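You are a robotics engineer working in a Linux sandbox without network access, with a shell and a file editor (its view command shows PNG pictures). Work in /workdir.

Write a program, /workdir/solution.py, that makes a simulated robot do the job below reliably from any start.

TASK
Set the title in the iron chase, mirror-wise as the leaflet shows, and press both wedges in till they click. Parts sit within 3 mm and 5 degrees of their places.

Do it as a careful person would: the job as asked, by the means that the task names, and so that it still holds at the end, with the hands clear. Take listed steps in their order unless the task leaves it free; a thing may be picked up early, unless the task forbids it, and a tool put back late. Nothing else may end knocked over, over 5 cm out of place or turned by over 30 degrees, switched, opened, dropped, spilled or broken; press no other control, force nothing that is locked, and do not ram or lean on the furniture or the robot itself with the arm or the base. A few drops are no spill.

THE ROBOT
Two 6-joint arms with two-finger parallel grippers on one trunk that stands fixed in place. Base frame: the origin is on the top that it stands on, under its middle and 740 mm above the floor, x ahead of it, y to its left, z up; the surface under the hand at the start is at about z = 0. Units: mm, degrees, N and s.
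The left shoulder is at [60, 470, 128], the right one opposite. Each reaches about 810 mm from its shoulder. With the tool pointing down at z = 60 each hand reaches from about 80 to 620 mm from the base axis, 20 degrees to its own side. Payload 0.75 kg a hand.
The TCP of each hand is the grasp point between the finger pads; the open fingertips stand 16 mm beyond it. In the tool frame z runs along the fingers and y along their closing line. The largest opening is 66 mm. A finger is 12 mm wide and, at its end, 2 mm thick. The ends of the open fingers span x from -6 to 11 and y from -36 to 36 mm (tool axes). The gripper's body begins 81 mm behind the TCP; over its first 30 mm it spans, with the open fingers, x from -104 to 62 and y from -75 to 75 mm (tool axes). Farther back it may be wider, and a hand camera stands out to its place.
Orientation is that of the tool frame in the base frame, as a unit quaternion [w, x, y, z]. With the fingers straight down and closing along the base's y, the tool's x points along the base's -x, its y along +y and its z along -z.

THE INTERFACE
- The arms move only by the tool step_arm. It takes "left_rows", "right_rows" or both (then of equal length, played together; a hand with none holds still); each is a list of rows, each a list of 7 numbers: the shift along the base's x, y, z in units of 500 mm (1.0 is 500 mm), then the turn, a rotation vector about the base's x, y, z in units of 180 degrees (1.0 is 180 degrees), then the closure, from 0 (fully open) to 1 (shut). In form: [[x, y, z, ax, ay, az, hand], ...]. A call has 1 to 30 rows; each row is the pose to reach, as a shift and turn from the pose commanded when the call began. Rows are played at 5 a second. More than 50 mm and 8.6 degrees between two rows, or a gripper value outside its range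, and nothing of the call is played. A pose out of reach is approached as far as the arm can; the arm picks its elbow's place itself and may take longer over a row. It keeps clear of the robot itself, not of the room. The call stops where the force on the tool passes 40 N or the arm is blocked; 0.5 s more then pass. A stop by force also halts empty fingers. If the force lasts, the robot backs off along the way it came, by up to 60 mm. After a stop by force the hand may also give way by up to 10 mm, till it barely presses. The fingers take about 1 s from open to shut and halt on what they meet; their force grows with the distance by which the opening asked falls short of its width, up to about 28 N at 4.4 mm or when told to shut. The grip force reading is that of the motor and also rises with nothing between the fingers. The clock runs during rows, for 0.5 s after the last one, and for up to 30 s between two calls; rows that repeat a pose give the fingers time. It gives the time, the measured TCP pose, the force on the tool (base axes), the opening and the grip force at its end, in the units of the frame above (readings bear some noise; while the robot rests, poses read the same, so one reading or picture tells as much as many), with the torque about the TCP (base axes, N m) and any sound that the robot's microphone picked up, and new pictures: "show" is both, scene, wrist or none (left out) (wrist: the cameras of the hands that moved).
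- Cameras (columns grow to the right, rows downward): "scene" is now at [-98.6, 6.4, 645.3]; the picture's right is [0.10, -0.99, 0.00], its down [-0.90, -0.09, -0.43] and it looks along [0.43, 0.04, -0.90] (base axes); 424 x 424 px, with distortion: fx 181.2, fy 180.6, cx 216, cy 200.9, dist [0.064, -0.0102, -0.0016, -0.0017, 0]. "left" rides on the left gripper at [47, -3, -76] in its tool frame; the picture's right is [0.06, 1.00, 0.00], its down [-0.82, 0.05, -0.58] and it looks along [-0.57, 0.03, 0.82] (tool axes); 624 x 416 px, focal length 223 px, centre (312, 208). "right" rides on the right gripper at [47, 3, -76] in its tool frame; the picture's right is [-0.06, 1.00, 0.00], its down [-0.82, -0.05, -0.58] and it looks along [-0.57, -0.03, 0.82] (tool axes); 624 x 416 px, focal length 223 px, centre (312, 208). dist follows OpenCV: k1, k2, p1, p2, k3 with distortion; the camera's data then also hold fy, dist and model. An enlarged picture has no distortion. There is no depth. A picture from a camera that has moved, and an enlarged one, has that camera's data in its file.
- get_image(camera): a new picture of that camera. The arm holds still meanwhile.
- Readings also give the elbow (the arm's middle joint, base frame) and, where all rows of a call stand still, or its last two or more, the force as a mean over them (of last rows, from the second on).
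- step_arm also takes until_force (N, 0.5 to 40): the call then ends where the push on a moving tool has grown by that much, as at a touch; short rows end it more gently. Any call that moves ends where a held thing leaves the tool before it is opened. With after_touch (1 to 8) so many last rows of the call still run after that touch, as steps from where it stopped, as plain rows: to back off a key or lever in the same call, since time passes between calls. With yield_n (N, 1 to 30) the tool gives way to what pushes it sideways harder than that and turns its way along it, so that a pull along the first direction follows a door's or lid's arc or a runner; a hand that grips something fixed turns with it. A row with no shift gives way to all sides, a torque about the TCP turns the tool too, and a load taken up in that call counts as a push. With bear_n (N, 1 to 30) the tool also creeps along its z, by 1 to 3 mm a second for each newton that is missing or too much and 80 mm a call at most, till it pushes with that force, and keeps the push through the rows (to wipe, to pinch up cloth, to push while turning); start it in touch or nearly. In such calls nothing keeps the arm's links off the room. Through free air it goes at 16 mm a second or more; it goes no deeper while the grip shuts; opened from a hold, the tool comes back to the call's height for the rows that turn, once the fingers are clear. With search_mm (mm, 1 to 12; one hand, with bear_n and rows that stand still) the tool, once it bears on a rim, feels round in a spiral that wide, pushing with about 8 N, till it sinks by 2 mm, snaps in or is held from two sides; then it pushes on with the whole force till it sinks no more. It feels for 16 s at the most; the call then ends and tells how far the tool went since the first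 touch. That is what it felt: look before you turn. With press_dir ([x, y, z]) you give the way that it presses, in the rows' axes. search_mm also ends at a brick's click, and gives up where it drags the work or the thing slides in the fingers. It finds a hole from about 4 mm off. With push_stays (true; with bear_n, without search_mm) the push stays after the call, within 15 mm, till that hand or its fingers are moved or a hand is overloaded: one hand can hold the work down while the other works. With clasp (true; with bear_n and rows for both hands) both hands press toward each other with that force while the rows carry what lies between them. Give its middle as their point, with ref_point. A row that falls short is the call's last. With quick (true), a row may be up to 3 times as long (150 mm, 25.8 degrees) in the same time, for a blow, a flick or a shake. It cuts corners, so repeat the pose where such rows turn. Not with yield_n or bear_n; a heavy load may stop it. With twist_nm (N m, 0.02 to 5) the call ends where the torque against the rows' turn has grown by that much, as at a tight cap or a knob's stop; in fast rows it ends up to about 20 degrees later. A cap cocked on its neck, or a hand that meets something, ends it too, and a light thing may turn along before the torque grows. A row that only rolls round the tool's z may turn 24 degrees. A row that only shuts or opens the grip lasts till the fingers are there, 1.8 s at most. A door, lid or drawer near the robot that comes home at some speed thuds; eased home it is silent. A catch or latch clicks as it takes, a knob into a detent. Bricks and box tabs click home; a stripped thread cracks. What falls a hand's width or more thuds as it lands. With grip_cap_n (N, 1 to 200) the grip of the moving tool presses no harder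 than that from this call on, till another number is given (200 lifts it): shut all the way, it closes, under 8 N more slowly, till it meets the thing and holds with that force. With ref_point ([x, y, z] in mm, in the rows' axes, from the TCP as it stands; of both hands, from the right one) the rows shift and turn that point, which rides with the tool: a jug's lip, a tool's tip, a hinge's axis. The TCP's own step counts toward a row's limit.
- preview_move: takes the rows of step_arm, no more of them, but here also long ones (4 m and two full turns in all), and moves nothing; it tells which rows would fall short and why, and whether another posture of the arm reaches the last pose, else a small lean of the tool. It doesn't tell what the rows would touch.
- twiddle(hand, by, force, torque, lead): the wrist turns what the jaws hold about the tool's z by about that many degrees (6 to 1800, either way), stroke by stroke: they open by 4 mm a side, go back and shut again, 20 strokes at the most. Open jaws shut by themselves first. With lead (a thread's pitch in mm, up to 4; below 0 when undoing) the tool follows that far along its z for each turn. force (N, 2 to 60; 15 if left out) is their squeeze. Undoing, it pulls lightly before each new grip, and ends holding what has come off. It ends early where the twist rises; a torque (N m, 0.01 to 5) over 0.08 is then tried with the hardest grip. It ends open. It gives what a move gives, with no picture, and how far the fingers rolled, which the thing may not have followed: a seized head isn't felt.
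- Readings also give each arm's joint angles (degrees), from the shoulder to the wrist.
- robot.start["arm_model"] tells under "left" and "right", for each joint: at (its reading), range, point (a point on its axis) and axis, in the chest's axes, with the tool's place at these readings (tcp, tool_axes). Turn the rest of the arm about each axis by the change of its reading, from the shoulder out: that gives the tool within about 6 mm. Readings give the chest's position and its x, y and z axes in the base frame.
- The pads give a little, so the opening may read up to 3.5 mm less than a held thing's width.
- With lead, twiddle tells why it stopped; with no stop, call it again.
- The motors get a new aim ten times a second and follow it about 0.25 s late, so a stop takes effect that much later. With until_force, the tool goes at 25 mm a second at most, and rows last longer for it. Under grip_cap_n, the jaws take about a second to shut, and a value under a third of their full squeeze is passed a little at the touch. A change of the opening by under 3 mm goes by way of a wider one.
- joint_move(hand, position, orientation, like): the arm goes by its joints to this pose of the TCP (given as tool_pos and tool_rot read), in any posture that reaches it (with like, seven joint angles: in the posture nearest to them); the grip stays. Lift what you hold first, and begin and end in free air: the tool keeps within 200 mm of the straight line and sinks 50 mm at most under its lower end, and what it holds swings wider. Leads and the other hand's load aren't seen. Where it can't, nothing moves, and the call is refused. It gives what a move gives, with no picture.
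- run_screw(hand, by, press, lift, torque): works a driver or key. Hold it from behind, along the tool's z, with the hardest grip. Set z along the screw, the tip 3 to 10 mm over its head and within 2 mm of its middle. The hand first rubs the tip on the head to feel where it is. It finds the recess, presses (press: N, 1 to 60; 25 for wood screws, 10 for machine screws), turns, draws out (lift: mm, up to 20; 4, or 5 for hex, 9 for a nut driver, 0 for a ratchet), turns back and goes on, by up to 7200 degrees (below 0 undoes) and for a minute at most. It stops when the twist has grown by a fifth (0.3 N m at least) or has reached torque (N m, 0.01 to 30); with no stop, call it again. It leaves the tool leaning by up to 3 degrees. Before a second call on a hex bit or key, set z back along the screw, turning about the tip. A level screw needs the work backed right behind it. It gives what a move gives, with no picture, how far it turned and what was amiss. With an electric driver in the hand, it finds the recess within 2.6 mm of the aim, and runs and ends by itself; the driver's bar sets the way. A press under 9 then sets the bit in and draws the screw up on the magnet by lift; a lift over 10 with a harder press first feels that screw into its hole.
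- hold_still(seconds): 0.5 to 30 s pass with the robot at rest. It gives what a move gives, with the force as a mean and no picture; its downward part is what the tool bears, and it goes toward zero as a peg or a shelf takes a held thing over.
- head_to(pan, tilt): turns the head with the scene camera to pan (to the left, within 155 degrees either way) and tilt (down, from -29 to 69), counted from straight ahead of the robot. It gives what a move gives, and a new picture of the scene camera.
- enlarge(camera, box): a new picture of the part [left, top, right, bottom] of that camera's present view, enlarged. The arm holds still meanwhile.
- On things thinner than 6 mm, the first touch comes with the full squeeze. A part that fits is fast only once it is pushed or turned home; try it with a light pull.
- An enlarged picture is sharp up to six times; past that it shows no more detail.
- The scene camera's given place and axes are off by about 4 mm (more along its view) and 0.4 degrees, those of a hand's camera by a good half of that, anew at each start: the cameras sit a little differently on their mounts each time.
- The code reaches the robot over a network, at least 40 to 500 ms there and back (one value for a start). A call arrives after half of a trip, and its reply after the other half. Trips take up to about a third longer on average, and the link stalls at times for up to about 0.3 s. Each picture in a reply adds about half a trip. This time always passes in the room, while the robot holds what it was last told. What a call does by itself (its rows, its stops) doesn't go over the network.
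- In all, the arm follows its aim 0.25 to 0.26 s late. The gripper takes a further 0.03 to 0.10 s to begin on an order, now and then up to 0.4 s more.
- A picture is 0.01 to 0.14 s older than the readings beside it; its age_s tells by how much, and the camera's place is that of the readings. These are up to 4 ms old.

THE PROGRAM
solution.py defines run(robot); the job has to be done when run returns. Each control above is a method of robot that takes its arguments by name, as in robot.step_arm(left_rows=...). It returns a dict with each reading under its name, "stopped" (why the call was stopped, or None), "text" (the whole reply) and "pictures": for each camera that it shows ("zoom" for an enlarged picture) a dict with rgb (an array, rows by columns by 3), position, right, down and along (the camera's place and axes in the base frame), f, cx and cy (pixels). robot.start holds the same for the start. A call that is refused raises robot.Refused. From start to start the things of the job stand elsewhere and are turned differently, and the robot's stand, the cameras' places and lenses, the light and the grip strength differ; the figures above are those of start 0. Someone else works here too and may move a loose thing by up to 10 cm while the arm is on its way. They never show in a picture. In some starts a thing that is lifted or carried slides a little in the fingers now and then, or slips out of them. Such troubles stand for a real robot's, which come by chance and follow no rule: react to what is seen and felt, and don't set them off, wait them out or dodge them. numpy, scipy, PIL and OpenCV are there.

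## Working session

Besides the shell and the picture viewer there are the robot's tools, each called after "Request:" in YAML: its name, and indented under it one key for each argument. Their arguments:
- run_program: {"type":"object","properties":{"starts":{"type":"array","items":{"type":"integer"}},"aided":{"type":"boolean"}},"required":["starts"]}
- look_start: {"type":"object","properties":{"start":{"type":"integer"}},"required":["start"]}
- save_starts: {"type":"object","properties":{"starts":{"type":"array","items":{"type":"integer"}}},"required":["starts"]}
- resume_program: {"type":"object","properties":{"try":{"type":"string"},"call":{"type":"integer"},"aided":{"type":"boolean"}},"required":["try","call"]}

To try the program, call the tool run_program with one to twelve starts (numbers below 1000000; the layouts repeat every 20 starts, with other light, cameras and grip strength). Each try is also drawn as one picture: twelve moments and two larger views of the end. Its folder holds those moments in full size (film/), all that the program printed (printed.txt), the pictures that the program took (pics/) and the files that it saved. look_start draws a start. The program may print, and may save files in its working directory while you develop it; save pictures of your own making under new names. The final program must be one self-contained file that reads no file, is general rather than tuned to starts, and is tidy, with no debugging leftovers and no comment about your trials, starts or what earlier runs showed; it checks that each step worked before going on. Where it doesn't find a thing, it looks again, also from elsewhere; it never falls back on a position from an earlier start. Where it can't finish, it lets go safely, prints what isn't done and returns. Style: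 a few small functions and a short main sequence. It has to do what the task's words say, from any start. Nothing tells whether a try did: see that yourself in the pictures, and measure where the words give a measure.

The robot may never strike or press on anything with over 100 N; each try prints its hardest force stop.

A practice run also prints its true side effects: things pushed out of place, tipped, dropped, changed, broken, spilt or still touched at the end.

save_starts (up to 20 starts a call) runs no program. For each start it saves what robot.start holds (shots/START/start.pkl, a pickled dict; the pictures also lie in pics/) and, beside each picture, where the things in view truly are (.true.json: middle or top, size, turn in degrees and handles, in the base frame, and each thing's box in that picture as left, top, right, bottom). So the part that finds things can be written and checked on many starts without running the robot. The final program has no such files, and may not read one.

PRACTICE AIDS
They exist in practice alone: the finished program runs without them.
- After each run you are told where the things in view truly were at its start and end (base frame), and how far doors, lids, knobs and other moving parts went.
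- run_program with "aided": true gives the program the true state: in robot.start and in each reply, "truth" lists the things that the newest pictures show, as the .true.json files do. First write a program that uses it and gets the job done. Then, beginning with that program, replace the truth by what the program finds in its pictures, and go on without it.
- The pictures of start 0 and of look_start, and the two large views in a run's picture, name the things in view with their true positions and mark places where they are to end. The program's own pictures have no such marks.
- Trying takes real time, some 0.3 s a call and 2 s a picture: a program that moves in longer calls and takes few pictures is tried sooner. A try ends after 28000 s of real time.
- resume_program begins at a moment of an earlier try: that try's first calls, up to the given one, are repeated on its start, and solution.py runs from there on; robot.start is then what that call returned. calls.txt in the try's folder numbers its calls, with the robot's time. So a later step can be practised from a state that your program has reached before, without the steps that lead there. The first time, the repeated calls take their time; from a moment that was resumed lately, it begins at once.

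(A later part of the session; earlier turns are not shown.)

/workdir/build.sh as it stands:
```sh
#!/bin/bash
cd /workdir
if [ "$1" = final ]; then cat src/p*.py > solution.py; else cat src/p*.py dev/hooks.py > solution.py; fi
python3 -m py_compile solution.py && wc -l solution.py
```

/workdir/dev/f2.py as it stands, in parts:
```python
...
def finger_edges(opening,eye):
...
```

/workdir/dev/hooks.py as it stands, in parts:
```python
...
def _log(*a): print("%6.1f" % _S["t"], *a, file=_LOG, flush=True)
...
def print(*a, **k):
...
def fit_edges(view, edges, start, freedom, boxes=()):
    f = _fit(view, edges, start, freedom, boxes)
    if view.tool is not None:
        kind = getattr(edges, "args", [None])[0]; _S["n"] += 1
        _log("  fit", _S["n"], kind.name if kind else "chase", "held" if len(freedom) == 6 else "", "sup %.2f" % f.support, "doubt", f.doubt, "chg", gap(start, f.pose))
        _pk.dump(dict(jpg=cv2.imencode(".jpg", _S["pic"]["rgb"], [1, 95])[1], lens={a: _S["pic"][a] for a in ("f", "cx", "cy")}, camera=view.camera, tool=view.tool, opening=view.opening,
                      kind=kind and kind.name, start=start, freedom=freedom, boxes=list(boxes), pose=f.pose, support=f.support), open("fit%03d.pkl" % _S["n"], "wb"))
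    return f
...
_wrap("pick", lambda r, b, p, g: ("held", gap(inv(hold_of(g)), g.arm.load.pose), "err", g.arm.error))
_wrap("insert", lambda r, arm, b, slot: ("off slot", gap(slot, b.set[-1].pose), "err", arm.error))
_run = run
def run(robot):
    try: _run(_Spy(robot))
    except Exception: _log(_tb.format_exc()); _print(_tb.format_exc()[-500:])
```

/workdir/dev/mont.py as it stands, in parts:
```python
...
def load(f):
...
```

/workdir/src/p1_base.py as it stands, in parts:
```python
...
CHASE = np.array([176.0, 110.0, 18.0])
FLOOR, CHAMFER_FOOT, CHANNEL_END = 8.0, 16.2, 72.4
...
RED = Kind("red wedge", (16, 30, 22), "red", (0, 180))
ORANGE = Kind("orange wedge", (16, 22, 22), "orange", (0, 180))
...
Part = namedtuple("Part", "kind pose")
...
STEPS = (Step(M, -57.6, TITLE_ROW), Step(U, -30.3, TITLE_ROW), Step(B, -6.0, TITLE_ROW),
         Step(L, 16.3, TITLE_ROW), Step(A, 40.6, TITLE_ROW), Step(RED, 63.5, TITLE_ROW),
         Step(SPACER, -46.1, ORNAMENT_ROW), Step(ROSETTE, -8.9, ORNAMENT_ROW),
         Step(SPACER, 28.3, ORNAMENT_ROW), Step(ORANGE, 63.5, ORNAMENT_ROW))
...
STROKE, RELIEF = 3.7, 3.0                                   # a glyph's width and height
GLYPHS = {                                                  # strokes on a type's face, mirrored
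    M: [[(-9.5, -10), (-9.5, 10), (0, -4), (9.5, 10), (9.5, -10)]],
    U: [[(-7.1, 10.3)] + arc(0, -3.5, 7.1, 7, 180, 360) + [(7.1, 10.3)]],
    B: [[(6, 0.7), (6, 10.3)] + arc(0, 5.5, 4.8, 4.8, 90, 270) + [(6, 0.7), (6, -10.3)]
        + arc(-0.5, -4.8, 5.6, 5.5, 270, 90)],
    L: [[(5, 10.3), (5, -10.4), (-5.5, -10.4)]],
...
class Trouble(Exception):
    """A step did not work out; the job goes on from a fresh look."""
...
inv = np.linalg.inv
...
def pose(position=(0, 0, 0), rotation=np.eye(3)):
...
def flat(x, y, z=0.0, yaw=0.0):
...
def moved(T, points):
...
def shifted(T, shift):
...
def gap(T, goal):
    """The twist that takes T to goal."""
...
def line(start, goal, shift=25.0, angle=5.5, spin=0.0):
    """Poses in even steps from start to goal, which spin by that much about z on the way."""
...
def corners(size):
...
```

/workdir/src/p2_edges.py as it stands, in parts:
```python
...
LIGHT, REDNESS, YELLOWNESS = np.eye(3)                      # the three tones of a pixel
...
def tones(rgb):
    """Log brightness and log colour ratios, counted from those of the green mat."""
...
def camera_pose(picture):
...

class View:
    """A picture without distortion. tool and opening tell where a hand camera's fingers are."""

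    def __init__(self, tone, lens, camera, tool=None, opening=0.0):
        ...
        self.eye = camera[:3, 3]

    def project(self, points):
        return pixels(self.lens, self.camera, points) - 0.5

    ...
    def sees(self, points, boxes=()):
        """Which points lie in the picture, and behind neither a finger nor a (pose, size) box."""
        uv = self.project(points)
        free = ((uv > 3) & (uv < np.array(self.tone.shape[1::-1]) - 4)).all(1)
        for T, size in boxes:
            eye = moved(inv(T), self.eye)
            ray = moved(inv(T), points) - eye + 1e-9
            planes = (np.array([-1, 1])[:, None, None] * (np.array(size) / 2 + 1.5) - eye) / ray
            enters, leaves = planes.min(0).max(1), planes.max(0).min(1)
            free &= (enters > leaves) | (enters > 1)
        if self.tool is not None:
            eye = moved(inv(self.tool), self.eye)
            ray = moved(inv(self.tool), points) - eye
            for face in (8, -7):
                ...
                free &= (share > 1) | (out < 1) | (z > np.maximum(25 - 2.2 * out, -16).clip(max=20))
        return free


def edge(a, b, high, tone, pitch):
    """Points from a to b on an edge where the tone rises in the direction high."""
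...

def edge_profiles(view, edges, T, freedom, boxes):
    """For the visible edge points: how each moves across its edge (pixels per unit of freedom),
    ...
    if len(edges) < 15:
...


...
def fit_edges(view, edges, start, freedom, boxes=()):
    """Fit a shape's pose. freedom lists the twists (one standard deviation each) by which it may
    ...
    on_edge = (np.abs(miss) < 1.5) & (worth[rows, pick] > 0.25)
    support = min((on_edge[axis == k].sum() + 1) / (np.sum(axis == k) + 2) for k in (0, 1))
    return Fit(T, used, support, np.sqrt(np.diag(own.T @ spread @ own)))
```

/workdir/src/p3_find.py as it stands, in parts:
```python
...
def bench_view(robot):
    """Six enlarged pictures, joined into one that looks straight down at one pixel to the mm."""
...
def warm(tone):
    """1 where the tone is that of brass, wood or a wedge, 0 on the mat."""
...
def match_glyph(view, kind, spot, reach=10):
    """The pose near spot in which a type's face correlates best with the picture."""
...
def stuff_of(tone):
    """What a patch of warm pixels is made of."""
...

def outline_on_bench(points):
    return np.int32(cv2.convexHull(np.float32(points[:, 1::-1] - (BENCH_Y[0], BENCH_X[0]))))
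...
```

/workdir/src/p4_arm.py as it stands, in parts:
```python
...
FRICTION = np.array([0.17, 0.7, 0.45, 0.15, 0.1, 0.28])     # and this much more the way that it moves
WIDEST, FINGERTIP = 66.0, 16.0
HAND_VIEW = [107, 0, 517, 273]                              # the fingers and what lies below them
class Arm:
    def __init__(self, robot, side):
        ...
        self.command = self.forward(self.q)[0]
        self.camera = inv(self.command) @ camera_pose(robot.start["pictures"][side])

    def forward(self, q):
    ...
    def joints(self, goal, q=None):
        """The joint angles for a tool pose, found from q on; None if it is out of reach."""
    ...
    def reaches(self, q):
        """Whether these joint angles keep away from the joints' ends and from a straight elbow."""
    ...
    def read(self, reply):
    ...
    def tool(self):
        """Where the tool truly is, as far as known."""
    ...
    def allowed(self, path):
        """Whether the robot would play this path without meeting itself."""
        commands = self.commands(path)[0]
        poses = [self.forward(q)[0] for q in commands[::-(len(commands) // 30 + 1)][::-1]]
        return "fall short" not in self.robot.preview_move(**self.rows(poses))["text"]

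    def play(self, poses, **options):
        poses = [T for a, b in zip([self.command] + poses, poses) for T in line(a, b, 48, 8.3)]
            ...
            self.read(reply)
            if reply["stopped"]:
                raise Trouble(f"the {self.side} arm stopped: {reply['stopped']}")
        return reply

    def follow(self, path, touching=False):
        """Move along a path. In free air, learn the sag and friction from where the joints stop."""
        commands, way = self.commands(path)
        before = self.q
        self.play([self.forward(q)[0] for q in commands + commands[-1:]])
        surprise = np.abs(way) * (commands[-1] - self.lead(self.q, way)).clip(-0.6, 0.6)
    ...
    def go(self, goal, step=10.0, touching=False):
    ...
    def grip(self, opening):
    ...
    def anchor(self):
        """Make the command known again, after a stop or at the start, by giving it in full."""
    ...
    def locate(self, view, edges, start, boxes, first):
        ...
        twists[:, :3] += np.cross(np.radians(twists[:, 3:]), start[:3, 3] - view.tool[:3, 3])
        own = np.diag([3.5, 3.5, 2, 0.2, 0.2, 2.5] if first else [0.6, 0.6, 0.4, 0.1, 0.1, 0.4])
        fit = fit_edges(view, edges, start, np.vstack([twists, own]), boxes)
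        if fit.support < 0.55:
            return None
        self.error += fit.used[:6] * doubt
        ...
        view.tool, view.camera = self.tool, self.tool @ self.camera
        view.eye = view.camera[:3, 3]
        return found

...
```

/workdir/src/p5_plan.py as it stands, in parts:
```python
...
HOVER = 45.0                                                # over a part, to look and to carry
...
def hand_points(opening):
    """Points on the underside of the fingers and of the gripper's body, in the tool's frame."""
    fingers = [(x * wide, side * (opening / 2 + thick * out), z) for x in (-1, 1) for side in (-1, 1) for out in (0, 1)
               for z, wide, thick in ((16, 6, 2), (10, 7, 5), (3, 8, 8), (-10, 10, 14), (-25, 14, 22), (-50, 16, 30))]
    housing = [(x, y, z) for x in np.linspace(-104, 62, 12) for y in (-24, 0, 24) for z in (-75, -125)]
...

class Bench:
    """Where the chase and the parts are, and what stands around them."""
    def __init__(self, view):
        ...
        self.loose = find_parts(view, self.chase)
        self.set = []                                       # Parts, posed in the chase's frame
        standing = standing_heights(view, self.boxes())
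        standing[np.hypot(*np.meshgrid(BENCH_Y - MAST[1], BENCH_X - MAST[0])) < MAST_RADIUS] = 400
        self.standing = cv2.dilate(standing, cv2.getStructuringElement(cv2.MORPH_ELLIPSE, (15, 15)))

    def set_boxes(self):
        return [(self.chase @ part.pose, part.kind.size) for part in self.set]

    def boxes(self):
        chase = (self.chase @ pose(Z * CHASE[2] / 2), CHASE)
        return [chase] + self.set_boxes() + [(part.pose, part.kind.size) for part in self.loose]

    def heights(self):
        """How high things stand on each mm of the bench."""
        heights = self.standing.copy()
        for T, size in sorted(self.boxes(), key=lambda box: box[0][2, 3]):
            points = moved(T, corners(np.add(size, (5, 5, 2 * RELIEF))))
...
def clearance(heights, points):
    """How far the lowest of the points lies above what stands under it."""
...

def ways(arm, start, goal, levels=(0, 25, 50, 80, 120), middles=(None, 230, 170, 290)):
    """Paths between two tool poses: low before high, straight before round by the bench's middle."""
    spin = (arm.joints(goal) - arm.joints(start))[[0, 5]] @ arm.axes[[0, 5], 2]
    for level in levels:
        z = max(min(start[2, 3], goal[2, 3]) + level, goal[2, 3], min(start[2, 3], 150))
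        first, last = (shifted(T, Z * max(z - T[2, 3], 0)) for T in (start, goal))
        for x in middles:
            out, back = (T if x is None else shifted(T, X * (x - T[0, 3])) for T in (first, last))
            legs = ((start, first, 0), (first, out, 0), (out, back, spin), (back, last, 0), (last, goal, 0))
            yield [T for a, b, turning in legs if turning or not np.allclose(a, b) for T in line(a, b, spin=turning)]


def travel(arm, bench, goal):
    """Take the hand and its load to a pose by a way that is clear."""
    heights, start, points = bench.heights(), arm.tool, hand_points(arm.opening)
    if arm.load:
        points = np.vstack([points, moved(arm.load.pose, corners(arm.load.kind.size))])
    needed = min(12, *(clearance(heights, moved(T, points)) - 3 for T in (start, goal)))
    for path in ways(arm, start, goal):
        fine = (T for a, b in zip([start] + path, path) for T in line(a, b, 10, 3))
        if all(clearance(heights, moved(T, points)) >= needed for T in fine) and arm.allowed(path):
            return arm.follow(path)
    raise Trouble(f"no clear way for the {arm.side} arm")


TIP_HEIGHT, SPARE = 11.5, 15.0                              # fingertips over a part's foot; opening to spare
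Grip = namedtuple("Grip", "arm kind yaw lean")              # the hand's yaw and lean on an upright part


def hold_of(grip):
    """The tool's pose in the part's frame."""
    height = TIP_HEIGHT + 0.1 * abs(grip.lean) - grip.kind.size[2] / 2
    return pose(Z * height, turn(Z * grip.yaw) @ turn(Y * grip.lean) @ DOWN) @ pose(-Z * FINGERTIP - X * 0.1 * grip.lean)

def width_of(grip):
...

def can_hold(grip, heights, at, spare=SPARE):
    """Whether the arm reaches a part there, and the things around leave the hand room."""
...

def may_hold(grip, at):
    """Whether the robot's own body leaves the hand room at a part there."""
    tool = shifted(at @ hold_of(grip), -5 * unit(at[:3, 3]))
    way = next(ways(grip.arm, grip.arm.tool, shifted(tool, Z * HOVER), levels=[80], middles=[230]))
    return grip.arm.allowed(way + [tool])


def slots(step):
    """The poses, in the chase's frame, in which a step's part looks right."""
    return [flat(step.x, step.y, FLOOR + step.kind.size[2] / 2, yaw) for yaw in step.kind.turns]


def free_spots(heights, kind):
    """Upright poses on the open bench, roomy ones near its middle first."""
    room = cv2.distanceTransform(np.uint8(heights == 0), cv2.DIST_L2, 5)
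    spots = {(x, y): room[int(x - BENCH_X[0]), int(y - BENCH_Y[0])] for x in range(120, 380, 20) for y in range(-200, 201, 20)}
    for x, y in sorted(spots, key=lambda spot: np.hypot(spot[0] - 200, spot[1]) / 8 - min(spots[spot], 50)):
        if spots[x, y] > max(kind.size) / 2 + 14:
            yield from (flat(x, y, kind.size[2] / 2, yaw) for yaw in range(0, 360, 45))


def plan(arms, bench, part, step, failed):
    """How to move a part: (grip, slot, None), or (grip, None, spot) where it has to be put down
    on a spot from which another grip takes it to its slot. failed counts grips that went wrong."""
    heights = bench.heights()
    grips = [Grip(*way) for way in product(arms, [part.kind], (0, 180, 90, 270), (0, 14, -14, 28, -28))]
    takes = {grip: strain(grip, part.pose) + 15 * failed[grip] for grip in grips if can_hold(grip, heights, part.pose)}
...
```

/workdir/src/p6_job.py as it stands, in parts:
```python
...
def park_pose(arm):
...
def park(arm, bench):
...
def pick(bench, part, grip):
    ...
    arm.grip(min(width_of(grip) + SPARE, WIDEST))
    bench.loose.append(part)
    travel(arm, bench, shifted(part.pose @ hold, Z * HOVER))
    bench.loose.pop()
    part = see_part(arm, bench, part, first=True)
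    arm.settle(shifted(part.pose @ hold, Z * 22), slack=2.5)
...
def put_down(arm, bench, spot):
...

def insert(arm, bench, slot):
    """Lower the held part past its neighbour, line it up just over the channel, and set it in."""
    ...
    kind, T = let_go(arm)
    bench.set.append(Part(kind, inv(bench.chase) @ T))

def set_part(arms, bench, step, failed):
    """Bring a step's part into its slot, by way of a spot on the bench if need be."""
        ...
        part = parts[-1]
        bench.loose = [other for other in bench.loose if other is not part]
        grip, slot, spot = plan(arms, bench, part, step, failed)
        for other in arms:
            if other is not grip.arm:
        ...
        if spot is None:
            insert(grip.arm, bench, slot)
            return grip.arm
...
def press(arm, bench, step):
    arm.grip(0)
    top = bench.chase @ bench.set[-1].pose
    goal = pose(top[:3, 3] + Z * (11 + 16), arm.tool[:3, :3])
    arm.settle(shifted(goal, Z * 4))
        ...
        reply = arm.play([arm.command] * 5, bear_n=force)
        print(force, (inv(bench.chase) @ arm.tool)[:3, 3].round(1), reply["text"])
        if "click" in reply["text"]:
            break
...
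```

View /workdir/pics/m.png

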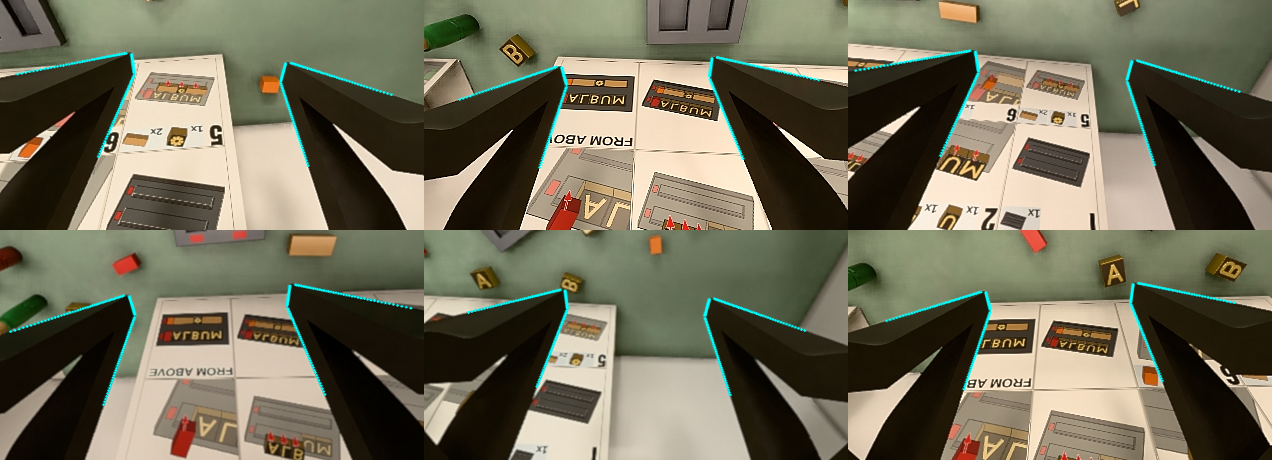

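```bash
cd /workdir && python3 - <<'EOF'
s=open('src/p2_edges.py').read()
a=s.index('class View');b=s.index('    def project')
s=s[:a]+'''def finger_outlines(opening):
    """Each finger's outline as the hand's camera sees it, in the tool's frame: down its inner edge,
    across its tip, up its outer edge and round its carrier."""
    outline = np.array([(-12.5, 2.2, -24), (-1.2, -0.4, 15), (8.5, -0.4, 15), (8.5, 1.1, 15), (17.2, 15.8, -24),
                        (18, 120, -24), (-20, 120, -50), (-20, 3.9, -50)])
    return [(outline + Y * opening / 2) * (1, side, 1) for side in (-1, 1)]


class View:
    """A picture without distortion. tool and opening tell where a hand camera's fingers are."""

    def __init__(self, tone, lens, camera, tool=None, opening=0.0):
        self.tone, self.lens, self.camera, self.tool, self.opening = tone, lens, camera, tool, opening
        hidden = np.pad(np.zeros(np.subtract(tone.shape[:2], 2), np.uint8), 1, constant_values=1)
        if tool is not None:
            cv2.fillPoly(hidden, [np.int32(self.project(moved(tool, finger))) for finger in finger_outlines(opening)], 1)
        self.hidden = cv2.dilate(hidden, np.ones((7, 7))) > 0

    @property
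    def eye(self):
        return self.camera[:3, 3]

'''+s[b:]
a=s.index('        uv = self.project(points)\n        free');b=s.index('        for T, size in boxes:')
s=s[:a]+'''        u, v = np.int32(self.project(points).clip(0, np.subtract(self.hidden.shape[::-1], 1))).T
        free = ~self.hidden[v, u]
'''+s[b:]
a=s.index('        if self.tool is not None:\n            eye');b=s.index('        return free')
s=s[:a]+s[b:]
s=s.replace('''def edge_profiles(''','''def finger_edges(opening, eye):
    """The edges of the dark fingers near their tips."""
    return np.vstack([edge(finger[k], finger[k + 1], high * np.sign(finger[0, 1]) * Y + (k == 3) * X, LIGHT, 1)
                      for finger in finger_outlines(opening) for k, high in ((0, -1), (1, -1), (3, 1))])


def edge_profiles(''')
s=s.replace("min((on_edge[axis == k].sum() + 1) / (np.sum(axis == k) + 2) for k in (0, 1))","min((on_edge[axis == k].sum() + 2) / (np.sum(axis == k) + 2) for k in (0, 1))")
s=s.replace("(np.array(size) / 2 + 1.5)","(np.array(size) / 2 + (1, 1, RELIEF))")
open('src/p2_edges.py','w').write(s)
s=open('src/p4_arm.py').read()
s=s.replace('''        self.camera = inv(self.command) @ camera_pose(robot.start["pictures"][side])
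''','''        self.camera = self.camera_mount(robot.start["pictures"][side])

    def camera_mount(self, picture):
        """The camera's pose in the tool's frame, corrected by where it sees the fingers."""
        view = View(tones(picture["rgb"]), picture, inv(self.tool) @ camera_pose(picture))
        fit = fit_edges(view, partial(finger_edges, self.opening), np.eye(4), np.diag([2.5, 2.5, 2.5, 0.2, 0.2, 0.2]))
        return inv(fit.pose) @ view.camera if fit.support > 0.6 else view.camera
''')
s=s.replace("        view.eye = view.camera[:3, 3]\n","")
s=s.replace("if fit.support < 0.55:\n            return None","if fit.support < 0.55 or fit.doubt.max() > 1.5:\n            return None")
s=s.replace("np.diag([3.5, 3.5, 2, 0.2, 0.2, 2.5] if first","np.diag([3, 3, 1, 0.2, 0.2, 2.5] if first")
open('src/p4_arm.py','w').write(s)
s=open('src/p5_plan.py').read()
s=s.replace("@ pose(-Z * FINGERTIP - X * 0.1 * grip.lean)","@ pose(-FINGERTIP - X * 0.1 * grip.lean)")
s=s.replace('''    fingers = [(x * wide, side''','''    fingers = [(2.5 + x * wide, side''').replace("((16, 6, 2), (10, 7, 5), (3, 8, 8), (-10, 10, 14), (-25, 14, 22), (-50, 16, 30))","((16, 7, 2), (10, 8, 4), (3, 9, 7), (-10, 11, 12), (-22, 15, 17), (-25, 15, 45))")
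open('src/p5_plan.py','w').write(s)
s=open('src/p4_arm.py').read()
s=s.replace("WIDEST, FINGERTIP = 66.0, 16.0","WIDEST, FINGERTIP = 66.0, np.array([2.5, 0, 16])")
open('src/p4_arm.py','w').write(s)
s=open('src/p6_job.py').read()
s=s.replace('''    goal = pose(top[:3, 3] + Z * (11 + 16), arm.tool[:3, :3])''','''    goal = pose(top[:3, 3] + Z * 11, arm.tool[:3, :3]) @ pose(-FINGERTIP)''')
s=s.replace('''reply["text"])
''','''reply[arm.side + "_wrist_force"], {k: v for k, v in reply.items() if "sound" in k})
''')
open('src/p6_job.py','w').write(s)
s=open('dev/hooks.py').read()
s=s.replace("    if view.tool is not None:\n","    if getattr(edges, 'func', None) is finger_edges: _log('fingers', f.support, f.pose[:3, 3])\n    if view.tool is not None:\n")
open('dev/hooks.py','w').write(s)
EOF
cat > dev/t4.py <<'EOF'
from fv import *
G=[]
for s in range(20):
    class R: start=pickle.load(open(f'shots/{s}/start.pkl','rb'))
    for side in('left','right'):
        a=Arm(R,side);G.append(np.r_[a.camera[:3,3]-(inv(a.tool)@camera_pose(R.start['pictures'][side]))[:3,3],a.camera[:3,3]*(1,1 if side=='left' else -1,1)])
G=np.array(G);print(G.mean(0),G.std(0),(abs(G[:,:3]).max(1)<1e-6).sum())
EOF
python3 dev/t4.py; ./build.sh
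```

```text
[  0.05  -0.22   0.19  47.04  -2.3  -74.92] [2.05 1.58 2.29 1.91 1.41 2.28] 0
1041 solution.py
```

Request:
run_program:
  starts: [0]
  aided: true

```text
start 0: the program ran to its end; ended at 33 s after 18 calls; force stops 0; side effects: none; picture: runs/011_start0/film.png
truly, at the start (base frame, mm): iron chase middle [301.0, 1.0, 9.0], turned -178.0 degrees; letter m type middle [206.0, -116.0, 12.0], turned 74.0 degrees; letter u type middle [103.0, 127.0, 12.0], turned -96.0 degrees; letter b type middle [405.0, -217.0, 12.0], turned -53.0 degrees; letter l type middle [172.0, 89.0, 12.0], turned -72.0 degrees; letter a type middle [311.0, 399.0, 12.0], turned -150.0 degrees; rosette type middle [148.0, 17.0, 12.0], turned -90.0 degrees; wooden spacer middle [321.0, 187.0, 10.0], turned -51.0 degrees; wooden spacer middle [284.0, -178.0, 10.0], turned -70.0 degrees; red wedge middle [291.0, 125.0, 11.0], turned 5.0 degrees; orange wedge middle [464.0, 316.0, 11.0], turned 173.0 degrees; title leaflet middle [476.0, 41.0, 147.0], turned -90.0 degrees; green handle middle [375.0, -275.0, 45.0], turned -90.0 degrees; red handle middle [305.0, -275.0, 45.0], turned -90.0 degrees; blue handle middle [235.0, -275.0, 45.0], turned -90.0 degrees; white handle middle [335.0, -340.0, 45.0], turned -90.0 degrees
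truly, at the end (base frame, mm): iron chase middle [301.0, 1.0, 9.0], turned -178.0 degrees; letter m type middle [130.0, -95.0, 12.0], turned 74.0 degrees; letter u type middle [103.0, 127.0, 12.0], turned -96.0 degrees; letter l type middle [172.0, 89.0, 12.0], turned -72.0 degrees; letter a type middle [311.0, 399.0, 12.0], turned -150.0 degrees; rosette type middle [148.0, 17.0, 12.0], turned -90.0 degrees; wooden spacer middle [321.0, 187.0, 10.0], turned -51.0 degrees; wooden spacer middle [284.0, -178.0, 10.0], turned -70.0 degrees; red wedge middle [291.0, 125.0, 11.0], turned 5.0 degrees; orange wedge middle [464.0, 316.0, 11.0], turned 173.0 degrees; blue handle middle [235.0, -275.0, 45.0], turned -90.0 degrees; red handle middle [305.0, -275.0, 45.0], turned -90.0 degrees; yellow handle middle [235.0, -340.0, 45.0], turned -90.0 degrees; white handle middle [335.0, -340.0, 45.0], turned -90.0 degrees; title leaflet middle [476.0, 41.0, 147.0], turned -90.0 degrees; ferrule middle [225.0, -410.0, 7.0], turned -90.0 degrees
^^^^^^^^^^^^^^^^^^
  File "solution.py", line 1033, in g
    t = _tm.process_time(); r = f(*a, **k); _log(name.upper(), "call", _S.get("calls"), "cpu %.1f" % (_tm.process_time() - t), show(r, *a)); return r
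                                ~^^^^^^^^^
  File "solution.py", line 886, in pick
    part = see_part(arm, bench, part, first=True)
  File "solution.py", line 862, in see_part
    raise Trouble(f"the {part.kind.name} is not where it was")
<run_path>.Trouble: the letter M is not where it was
```

```bash
cd /workdir && python3 - <<'EOF'
s=open('src/p3_find.py').read()
s=s.replace('''def outline_on_bench(''','''def slots(step):
    """The poses, in the chase's frame, in which a step's part looks right."""
    return [flat(step.x, step.y, FLOOR + step.kind.size[2] / 2, yaw) for yaw in step.kind.turns]


def find_set(view, chase, step):
    """A step's part, posed in the chase's frame, if it is seen in its slot."""
    kind, slot = step.kind, slots(step)[0]
    if kind in GLYPHS:
        found = match_glyph(view, kind, (chase @ slot)[:3, 3], reach=6)
        there = inv(chase) @ found.pose
        right = found.score > 0.75 and any((np.abs(gap(there, T)) < (4.5, 3, 1, 1, 1, 8)).all() for T in slots(step))
        return Part(kind, there) if right else None
    xs, ys = (np.arange(4 - side / 2, side / 2 - 3) for side in kind.size[:2])
    top = view.plan(chase @ shifted(slot, Z * kind.size[2] / 2), xs, ys).reshape(-1, 3)
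    return Part(kind, slot) if warm(top).mean() > 0.9 and stuff_of(top) == kind.stuff else None


def outline_on_bench(''')
open('src/p3_find.py','w').write(s)

s=open('src/p4_arm.py').read()
s=s.replace('''        commands = self.commands(path)[0]
        poses''','''        try:
            commands = self.commands(path)[0]
        except Trouble:
            return False
        poses''')
s=s.replace('''        commands, way = self.commands(path)
        before = self.q
''','''        if not self.allowed(path):
            raise Trouble(f"the {self.side} arm can't go there")
        (commands, way), before = self.commands(path), self.q
''')
s=s.replace('''            if reply["stopped"]:
''','''            if reply["stopped"]:
                self.anchor()
''')
open('src/p4_arm.py','w').write(s)

s=open('src/p5_plan.py').read()
a=s.index('def slots(');b=s.index('def free_spots');s=s[:a]+s[b:]
s=s.replace('''        self.set = []                                       # Parts, posed in the chase's frame
''','''        self.set = {step: part for step in STEPS if (part := find_set(view, self.chase, step))}
''').replace("for part in self.set]","for part in self.set.values()]")
s=s.replace('''cv2.dilate(standing, cv2.getStructuringElement(cv2.MORPH_ELLIPSE, (15, 15)))''','''grown(standing, 7)''')
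s=s.replace('''class Bench:''','''def grown(heights, margin):
    return cv2.dilate(np.float32(heights), cv2.getStructuringElement(cv2.MORPH_ELLIPSE, (2 * margin + 1,) * 2))


class Bench:''')
a=s.index('def ways');b=s.index('TIP_HEIGHT, SPARE')
s=s[:a]+'''def ways(arm, start, goal, levels=(0, 25, 50, 80, 120), middles=(None, 230, 170, 290)):
    """Paths between two tool poses: low before high, straight before round by the bench's middle."""
    end = arm.joints(goal)
    if end is None:
        return
    spin = (end - arm.q - arm.error)[[0, 5]] @ arm.axes[[0, 5], 2]
    for level, x in product(levels, middles):
        z = min(start[2, 3], goal[2, 3]) + level
        first, last = (shifted(T, Z * max(z - T[2, 3], 0)) for T in (start, goal))
        out, back = (T if x is None else shifted(T, X * (x - T[0, 3])) for T in (first, last))
        legs = ((start, first, 0), (first, out, 0), (out, back, spin), (back, last, 0), (last, goal, 0))
        yield [T for a, b, turning in legs if turning or not np.allclose(a, b) for T in line(a, b, spin=turning) + [b]]


def travel(arm, bench, goal):
    """Take the hand and its load to a pose by a clear way, which keeps wider off things in between."""
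    start, points, near = arm.tool, hand_points(arm.opening), bench.heights()
    far = grown(near, 14)
    if arm.load:
        points = np.vstack([points, moved(arm.load.pose, corners(arm.load.kind.size))])
    needed = min(12, *(clearance(near, moved(T, points)) - 3 for T in (start, goal)))

    def clear(T):
        between = min(np.linalg.norm((T - end)[:2, 3]) for end in (start, goal)) > 30
        return clearance(far if between else near, moved(T, points)) >= needed

    for path in ways(arm, start, goal):
        if all(clear(T) for a, b in zip([start] + path, path) for T in line(a, b, 10, 3)) and arm.allowed(path):
            return arm.follow(path)
    raise Trouble(f"no clear way for the {arm.side} arm")


'''+s[b:]
s=s.replace('''    way = next(ways(grip.arm, grip.arm.tool, shifted(tool, Z * HOVER), levels=[80], middles=[230]))
    return grip.arm.allowed(way + [tool])''','''    return any(grip.arm.allowed(way + [tool]) for way in ways(grip.arm, grip.arm.tool, shifted(tool, Z * HOVER), [0], [230]))''')
open('src/p5_plan.py','w').write(s)

s=open('src/p6_job.py').read()
s=s.replace("def insert(arm, bench, slot):","def insert(arm, bench, step, slot):").replace("bench.set.append(Part(kind, inv(bench.chase) @ T))","bench.set[step] = Part(kind, inv(bench.chase) @ T)").replace("insert(grip.arm, bench, slot)","insert(grip.arm, bench, step, slot)").replace("bench.set[-1].pose","bench.set[step].pose")
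s=s.replace('''        bench.loose = [other for other in bench.loose if other is not part]
        grip, slot, spot = plan(arms, bench, part, step, failed)
''','''        grip, slot, spot = plan(arms, bench, part, step, failed)
''')
s=s.replace('''    bench.loose.append(part)
    travel(arm, bench, shifted(part.pose @ hold, Z * HOVER))
    bench.loose.pop()
''','''    travel(arm, bench, shifted(part.pose @ hold, Z * HOVER))
    bench.loose = [other for other in bench.loose if other is not part]
''')
a=s.index('def run(robot)')
s=s[:a]+'''def clear_hand(arm, bench):
    """Rise, put down what is still held, and go to the side."""
    if arm.load is None or arm.opening < 5:
        arm.load = None
        arm.grip(arm.opening + 9)
    if arm.tool[2, 3] < 60:
        arm.go(shifted(arm.tool, Z * (75 - arm.tool[2, 3])))
    if arm.load:
        heights, held = bench.heights(), inv(arm.load.pose)
        spot = next(spot for spot in free_spots(heights, arm.load.kind) if has_room(arm, heights, spot @ held, arm.opening + 9))
        put_down(arm, bench, spot)
    park(arm, bench)


def run(robot):
    arms = [Arm(robot, side) for side in ("left", "right")]
    for arm in arms:
        arm.anchor()
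        arm.follow(line(arm.tool, park_pose(arm)))
    failed = Counter()
    for _ in range(5):
        bench = Bench(bench_view(robot))
        todo = [step for step in STEPS if step not in bench.set]
        print("to do:", len(todo))
        if not todo:
            return
        try:
            for step in todo:
                arm = set_part(arms, bench, step, failed)
                if step.kind in (RED, ORANGE):
                    press(arm, bench, step)
        except Trouble as trouble:
            print("Looking again:", trouble)
        for arm in arms:
            clear_hand(arm, bench)
'''
open('src/p6_job.py','w').write(s)

s=open('src/p5_plan.py').read()
a=s.index('def can_hold');b=s.index('def may_hold')
s=s[:a]+'''def has_room(arm, heights, tool, opening):
    """Whether the arm reaches a pose from above, and the things around leave the hand room."""
    return (clearance(heights, moved(tool, hand_points(min(opening, WIDEST)))) > 2
            and all(arm.reaches(arm.joints(shifted(tool, Z * lift))) for lift in (0, HOVER + 10)))


def can_hold(grip, heights, at, spare=SPARE):
    return has_room(grip.arm, heights, at @ hold_of(grip), width_of(grip) + spare)


'''+s[b:]
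s=s.replace('''    def boxes(self):
        chase = (self.chase @ pose(Z * CHASE[2] / 2), CHASE)
        return [chase] + self.set_boxes() + [(part.pose, part.kind.size) for part in self.loose]

    def heights(self):
        """How high things stand on each mm of the bench."""
        heights = self.standing.copy()
        for T, size in sorted(self.boxes(), key=lambda box: box[0][2, 3]):''','''    def boxes(self, without=None):
        loose = [(part.pose, part.kind.size) for part in self.loose if part is not without]
        return [(self.chase @ pose(Z * CHASE[2] / 2), CHASE)] + self.set_boxes() + loose

    def heights(self, without=None):
        """How high things stand on each mm of the bench."""
        heights = self.standing.copy()
        for T, size in self.boxes(without):''')
s=s.replace('''    heights = bench.heights()
    grips''','''    heights = bench.heights(without=part)
    grips''')
open('src/p5_plan.py','w').write(s)
s=open('dev/hooks.py').read()
s=s.replace("lambda r, arm, b, slot: (\"off slot\", gap(slot, b.set[-1].pose)","lambda r, arm, b, step, slot: (\"off slot\", gap(slot, b.set[step].pose)")
open('dev/hooks.py','w').write(s)
EOF
./build.sh
```

```text
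1093 solution.py
```

Request:
run_program:
  starts: [0]
  aided: true

```text
start 0: the program ran to its end; ended at 222 s after 161 calls; force stops 0; side effects: none; picture: runs/012_start0/film.png
truly, at the start (base frame, mm): iron chase middle [301.0, 1.0, 9.0], turned -178.0 degrees; letter m type middle [206.0, -116.0, 12.0], turned 74.0 degrees; letter u type middle [103.0, 127.0, 12.0], turned -96.0 degrees; letter b type middle [405.0, -217.0, 12.0], turned -53.0 degrees; letter l type middle [172.0, 89.0, 12.0], turned -72.0 degrees; letter a type middle [311.0, 399.0, 12.0], turned -150.0 degrees; rosette type middle [148.0, 17.0, 12.0], turned -90.0 degrees; wooden spacer middle [321.0, 187.0, 10.0], turned -51.0 degrees; wooden spacer middle [284.0, -178.0, 10.0], turned -70.0 degrees; red wedge middle [291.0, 125.0, 11.0], turned 5.0 degrees; orange wedge middle [464.0, 316.0, 11.0], turned 173.0 degrees; title leaflet middle [476.0, 41.0, 147.0], turned -90.0 degrees; green handle middle [375.0, -275.0, 45.0], turned -90.0 degrees; red handle middle [305.0, -275.0, 45.0], turned -90.0 degrees; blue handle middle [235.0, -275.0, 45.0], turned -90.0 degrees; white handle middle [335.0, -340.0, 45.0], turned -90.0 degrees
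truly, at the end (base frame, mm): iron chase middle [301.0, 1.0, 9.0], turned -178.0 degrees; letter m type middle [358.0, -21.0, 24.0], turned -179.0 degrees; letter u type middle [158.0, -64.0, 12.0], turned 1.0 degrees; letter b type middle [405.0, -217.0, 12.0], turned -53.0 degrees; letter l type middle [172.0, 89.0, 12.0], turned -72.0 degrees; letter a type middle [311.0, 399.0, 12.0], turned -150.0 degrees; rosette type middle [148.0, 17.0, 12.0], turned -90.0 degrees; wooden spacer middle [321.0, 187.0, 10.0], turned -51.0 degrees; wooden spacer middle [284.0, -178.0, 10.0], turned -70.0 degrees; red wedge middle [291.0, 125.0, 11.0], turned 5.0 degrees; orange wedge middle [464.0, 316.0, 11.0], turned 173.0 degrees; iron tool stand middle [310.0, -520.0, 17.0], turned -90.0 degrees; ferrule middle [225.0, -465.0, 7.0], turned -90.0 degrees; ferrule middle [225.0, -520.0, 7.0], turned -90.0 degrees; tool leaflet middle [481.0, -520.0, 147.0], turned -90.0 degrees; ferrule middle [225.0, -410.0, 7.0], turned -90.0 degrees
to do: 10
Looking again: the chase is not where it was
to do: 10
Looking again: the letter M is not seen
to do: 10
Looking again: the letter M is not seen
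to do: 10
Looking again: the letter M is not seen
to do: 10
Looking again: the letter M is not seen
```

```bash
cd /workdir && cut -c1-170 runs/012_start0/log.txt | head -90
```

```text
   0.0 fingers 1.0 [ 1.8 -1.7 -0.4]
   0.0 fingers 1.0 [ 0.1  0.5 -0.4]
   5.3   move left n 11 to [270. 480. 240.] miss [-2.4 -1.2  2.5 -0.2 -0.5  0. ]  trim [0.6, -0.03] fr [0.17, 0.7, 0.45] w 66.4
  11.8   move right n 18 to [ 270. -480.  240.] miss [ 0.3  0.5  1.3 -0.  -0.5 -0. ]  trim [0.24, 0.08] fr [0.17, 0.7, 0.45] w 65.8
  13.4 PRINT to do: 10
  13.4 PLAN call 11 cpu 0.6 ('letter M', 'right', 0, 0, 'direct')
  34.2   move right n 26 to [ 211.4 -108.7   72.5] miss [-1.  -0.3 -1.8 -0.4  0.3 -0.1]  trim [-0.07, 0.14] fr [0.17, 0.7, 0.45] w 45.1
  34.2   fit 1 letter M  sup 0.98 doubt [0.2 0.1 0.5] chg [-7.3  1.8  0.5  1.6  0.8 -5.5]
  37.3   move right n 3 to [ 209.9 -111.5   49.4] miss [ 0.7 -0.7 -0.9 -0.1  0.  -0. ]  trim [-0.16, 0.12] fr [0.2, 0.68, 0.44] w 45.1
  39.5   move right n 3 to [ 209.9 -111.5   27.4] miss [ 1.3 -0.3  1.1  0.1 -0.2 -0.1]  trim [-0.05, 0.12] fr [0.23, 0.72, 0.44] w 45.1
  39.5   fit 2 letter M  sup 0.84 doubt [0.1 0.1 0.3] chg [-0.8  0.3 -0.2  0.1  0.   0.2]
  42.0   move right n 1 to [ 209.5 -111.5   27.3] miss [-0.8 -0.4 -1.  -0.1 -0.1  0.3]  trim [-0.05, -0.01] fr [0.16, 0.73, 0.33] w 45.1
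  46.4   move right n 5 to [ 209.5 -111.5   72.3] miss [-1.5 -0.9 -0.8 -0.2 -0.1  0.4]  trim [-0.0, -0.25] fr [0.18, 0.72, 0.35] w 29.5
  46.4   fit 3 letter M held sup 0.92 doubt [0.1 0.1 0.3] chg [-0.7  0.1 -0.1  0.7 -0.3 -0.3]
  46.4 PICK call 22 cpu 1.1 ('held', array([-0.7, -0.2, -1.1,  0.1, -0.8,  0.3]), 'err', array([-0.1,  0.6, -0.8, -1.6,  1.3, -3.4]))
  54.6   move right n 21 to [357.6 -16.9  79.3] miss [ 2.1 -1.7 -0.4  0.2 -0.3 -0.2]  trim [0.4, -0.85] fr [0.18, 0.72, 0.35] w 29.5
  54.6   fit 4 letter M held sup 0.93 doubt [0.1 0.1 0.3] chg [-0.2 -0.  -0.2  0.1  0.4 -0.1]
  54.6   fit 5 chase  sup 0.98 doubt [0.1 0.1 0.2] chg [ 0.6 -5.3 -4.8 -0.7 -1.1 -0.6]
  57.6   move right n 2 to [353.9 -20.4  63.4] miss [ 2.  -0.6  1.9 -0.2  0.3  0.2]  trim [0.16, -0.46] fr [0.27, 0.85, 0.56] w 29.5
  59.5   move right n 1 to [353.9 -20.4  63.4] miss [ 0.5  0.4 -1.9 -0.1  0.  -0.3]  trim [-0.03, -0.32] fr [0.27, 1.0, 0.67] w 29.5
  61.3   move right n 1 to [353.9 -20.4  63.4] miss [-1.2  0.3 -0.7  0.1  0.4 -0. ]  trim [-0.04, -0.36] fr [0.27, 1.02, 0.64] w 29.5
  63.0   move right n 1 to [353.9 -20.4  63.4] miss [ 0.9  0.5  1.5  0.1 -0.2  0.1]  trim [-0.04, -0.22] fr [0.27, 1.02, 0.51] w 29.5
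  65.1   move right n 3 to [353.9 -20.4  47.4] miss [-0.5 -0.9 -2.9 -0.2  0.2 -0.2]  trim [-0.15, -0.4] fr [0.27, 0.96, 0.41] w 29.5
  65.1   fit 6 letter M held sup 0.85 doubt [0.1 0.1 0.3] chg [ 0.   0.  -0.   0.  -0.1  0. ]
  65.1   fit 7 chase  sup 0.90 doubt [0.1 0.1 0.3] chg [ 2.  -0.2  0.4  0.1 -0.3  0.1]
  67.7   move right n 1 to [357.  -20.4  47.4] miss [ 0.1 -0.9  0.3 -0.2  0.3  0.2]  trim [-0.17, -0.33] fr [0.22, 0.94, 0.35] w 29.5
  69.7   move right n 1 to [357.  -20.4  47.4] miss [-1.2  0.3  0.5 -0.3 -0.1  0.1]  trim [-0.17, -0.25] fr [0.12, 0.94, 0.42] w 29.5
  71.5   move right n 1 to [357.  -20.4  47.4] miss [-0.9  1.2  0.7 -0.  -0.1  0.1]  trim [-0.17, -0.11] fr [0.21, 0.94, 0.56] w 29.5
  73.2   move right n 1 to [357.  -20.4  47.4] miss [-0.9  1.3  0.   0.2 -0.1  0.1]  trim [-0.15, -0.14] fr [0.28, 0.93, 0.53] w 29.5
  75.2   move right n 1 to [357.  -20.4  47.4] miss [0.3 0.4 1.2 0.2 0.  0.1]  trim [-0.15, -0.08] fr [0.26, 0.93, 0.48] w 29.5
  75.2   fit 8 letter M held sup 0.93 doubt [0.1 0.1 0.3] chg [-0.  -0.1 -0.1  0.   0.1 -0. ]
  75.2   fit 9 chase  sup 0.87 doubt [0.1 0.1 0.3] chg [ 0.5  0.2 -0.7  0.  -0.   0. ]
  77.8   move right n 1 to [357.2 -20.2  47.4] miss [ 1.   1.6  1.5  0.6 -0.2 -0.1]  trim [-0.1, -0.08] fr [0.28, 0.98, 0.48] w 29.5
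  79.6   move right n 1 to [357.2 -20.2  47.4] miss [-1.1 -1.5 -2.  -0.2  0.3 -0.1]  trim [-0.08, -0.33] fr [0.29, 0.99, 0.26] w 29.5
  81.3   move right n 1 to [357.2 -20.2  47.4] miss [-0.9 -1.5 -2.2 -0.6  0.5 -0. ]  trim [-0.26, -0.24] fr [0.29, 0.84, 0.17] w 29.5
  83.1   move right n 1 to [357.2 -20.2  47.4] miss [-0.1  1.5  1.3  0.1 -0.4  0.3]  trim [-0.24, -0.13] fr [0.2, 0.83, 0.27] w 29.5
  84.9   move right n 1 to [357.2 -20.2  47.4] miss [-0.3 -1.3 -0.3 -0.1  0.  -0. ]  trim [-0.24, -0.34] fr [0.18, 0.83, 0.14] w 29.5
  84.9   fit 10 letter M held sup 0.79 doubt [0.1 0.1 0.3] chg [ 0.   0.   0.1  0.1 -0.  -0. ]
  84.9   fit 11 chase  sup 0.87 doubt [0.1 0.1 0.3] chg [ 0.1 -0.1  0.3  0.  -0.  -0.1]
  87.8   move right n 1 to [357.2 -20.3  47.3] miss [ 0.7 -0.1 -0.3  0.3 -0.1  0. ]  trim [-0.17, -0.5] fr [0.18, 0.9, 0.29] w 29.5
  89.7   move right n 1 to [357.2 -20.3  47.3] miss [ 0.6 -0.2 -0.7  0.2  0.   0. ]  trim [-0.16, -0.58] fr [0.23, 0.91, 0.37] w 29.5
  89.7   fit 12 letter M held sup 0.79 doubt [0.1 0.1 0.3] chg [-0.1  0.  -0.1  0.   0.1 -0. ]
  89.7   fit 13 chase  sup 0.87 doubt [0.1 0.1 0.3] chg [ 0.1 -0.   0.1  0.  -0.   0. ]
  93.3   move right n 5 to [357.7 -20.3  30.4] miss [ 1.2  1.6 15.1  0.4 -0.2 -0.2] touch trim [-0.16, -0.58] fr [0.23, 0.91, 0.37] w 29.5
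  93.3   fit 14 letter M held sup 0.69 doubt [0.1 0.1 0.3] chg [-0.2 -0.2 -0.  -0.1  0.1 -0.2]
  93.3   fit 15 chase  sup 0.92 doubt [0.1 0.1 0.3] chg [-2.2 -0.2  0.3 -0.1  0.3  0. ]
  98.1   move right n 4 to [360.8 -18.2  69.6] miss [ 0.3  0.5  5.5  0.2 -0.2 -0.1]  trim [0.12, -0.25] fr [0.23, 0.83, 0.28] w 38.5
  98.1 INSERT call 50 cpu 2.6 ('off slot', array([-3.1, -1.5, 11.1, -0.4,  0.4, -0.4]), 'err', array([-0.3,  0.4, -1. , -0.3,  1.8, -2.8]))
  98.1 preview left hand would fall short: row 19, 20, 21, 22 (row 19: the arm would meet the other arm; short by 9.0 mm and 3.0 degrees; no clea
  98.1 preview left hand would fall short: row 13, 14, 15, 16 (row 13: the arm would meet the other arm; short by 5.0 mm and 0.0 degrees; no clea
  98.1 preview left hand would fall short: row 20, 21, 22 (row 20: the arm would meet the other arm; short by 16.0 mm and 0.0 degrees; no clear p
  98.1 PLAN call 50 cpu 1.8 ('letter U', 'right', 180, -14, 'direct')
 114.7   move right n 32 to [108.2 128.   73.7] miss [-0.3  0.3  1.3  0.4 -0.1  0.3]  trim [0.44, -0.63] fr [0.23, 0.83, 0.28] w 45.3
 114.7   fit 16 letter U  sup 0.98 doubt [0.3 0.1 0.5] chg [-6.1  0.1 -0.8  0.2  0.5 -1.7]
 117.8   move right n 3 to [105.6 127.1  50.5] miss [ 1.8  0.9 -0.2 -0.  -0.   0.1]  trim [0.23, -0.27] fr [0.29, 0.73, 0.46] w 45.3
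 119.6   move right n 1 to [105.6 127.1  50.5] miss [ 0.5 -0.4 -2.1 -0.3  0.1 -0.5]  trim [0.1, -0.22] fr [0.31, 0.84, 0.51] w 45.3
 121.7   move right n 2 to [105.6 127.1  28.5] miss [ 0.1 -0.1  1.8  0.  -0.3 -0. ]  trim [0.21, -0.2] fr [0.29, 0.9, 0.52] w 45.3
 121.7   fit 17 letter U  sup 0.75 doubt [0.2 0.1 0.3] chg [-0.2  0.1  0.7  0.1 -0.   0.2]
 126.8   move right n 5 to [105.5 127.   73.6] miss [-0.9 -1.8 -2.9 -0.4  0.   0. ]  trim [0.23, -0.67] fr [0.3, 0.9, 0.61] w 29.3
 126.8   fit 18 letter U held sup 0.97 doubt [0.2 0.1 0.3] chg [ 0.4 -0.5  0.2  0.6 -0.2  0.1]
 126.8 PICK call 61 cpu 1.1 ('held', array([-0.2, -0.2, -0.4,  0.1, -0.7, -0.1]), 'err', array([-0.4,  0.4, -1. , -0.7,  2. , -3.1]))
 133.1   move right n 16 to [326.  -20.7  81.1] miss [ 2.1  2.  -0.1  0.1  0.6 -0.5]  trim [-0.37, -0.07] fr [0.3, 0.9, 0.61] w 29.3
 133.1   fit 19 letter U held sup 0.96 doubt [0.2 0.1 0.3] chg [ 0.4 -0.  -0.4 -0.1 -0.7  0. ]
 133.1   fit 20 chase  sup 0.67 doubt [3.9 0.1 0.2] chg [ 1.8 -2.2  0.6 -0.2 -0.3  0.1]
 133.1 PRINT Looking again: the chase is not where it was
 145.5   move right n 34 to [162.9 -60.2  73.7] miss [ 0.6  2.1  1.1  0.5 -0.5  0.3]  trim [-0.28, 0.1] fr [0.3, 0.9, 0.61] w 29.3
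 145.5   fit 21 letter U held sup 1.00 doubt [0.2 0.1 0.3] chg [ 0.7 -0.1  0.5  0.  -0.5 -0. ]
 149.1   move right n 6 to [162.4 -60.1  23.1] miss [-0.  -2.1  6.3 -0.1  0.  -0.3] touch trim [-0.28, 0.1] fr [0.3, 0.9, 0.61] w 29.3
 153.2   move right n 4 to [163.6 -62.2  57.6] miss [-0.   0.5  4.5  0.8 -0.3  0.1]  trim [0.18, -0.09] fr [0.3, 0.75, 0.67] w 38.3
 163.6   move right n 34 to [ 270. -480.  240.] miss [ 0.4 -0.  -1.   0.2  0.4 -0.2]  trim [-0.16, -0.04] fr [0.3, 0.75, 0.67] w 38.3
 165.0 PRINT to do: 10
 165.0 PRINT Looking again: the letter M is not seen
 180.1 PRINT to do: 10
 180.1 PRINT Looking again: the letter M is not seen
 195.1 PRINT to do: 10
 195.1 PRINT Looking again: the letter M is not seen
 209.2 PRINT to do: 10
 209.2 PRINT Looking again: the letter M is not seen
```

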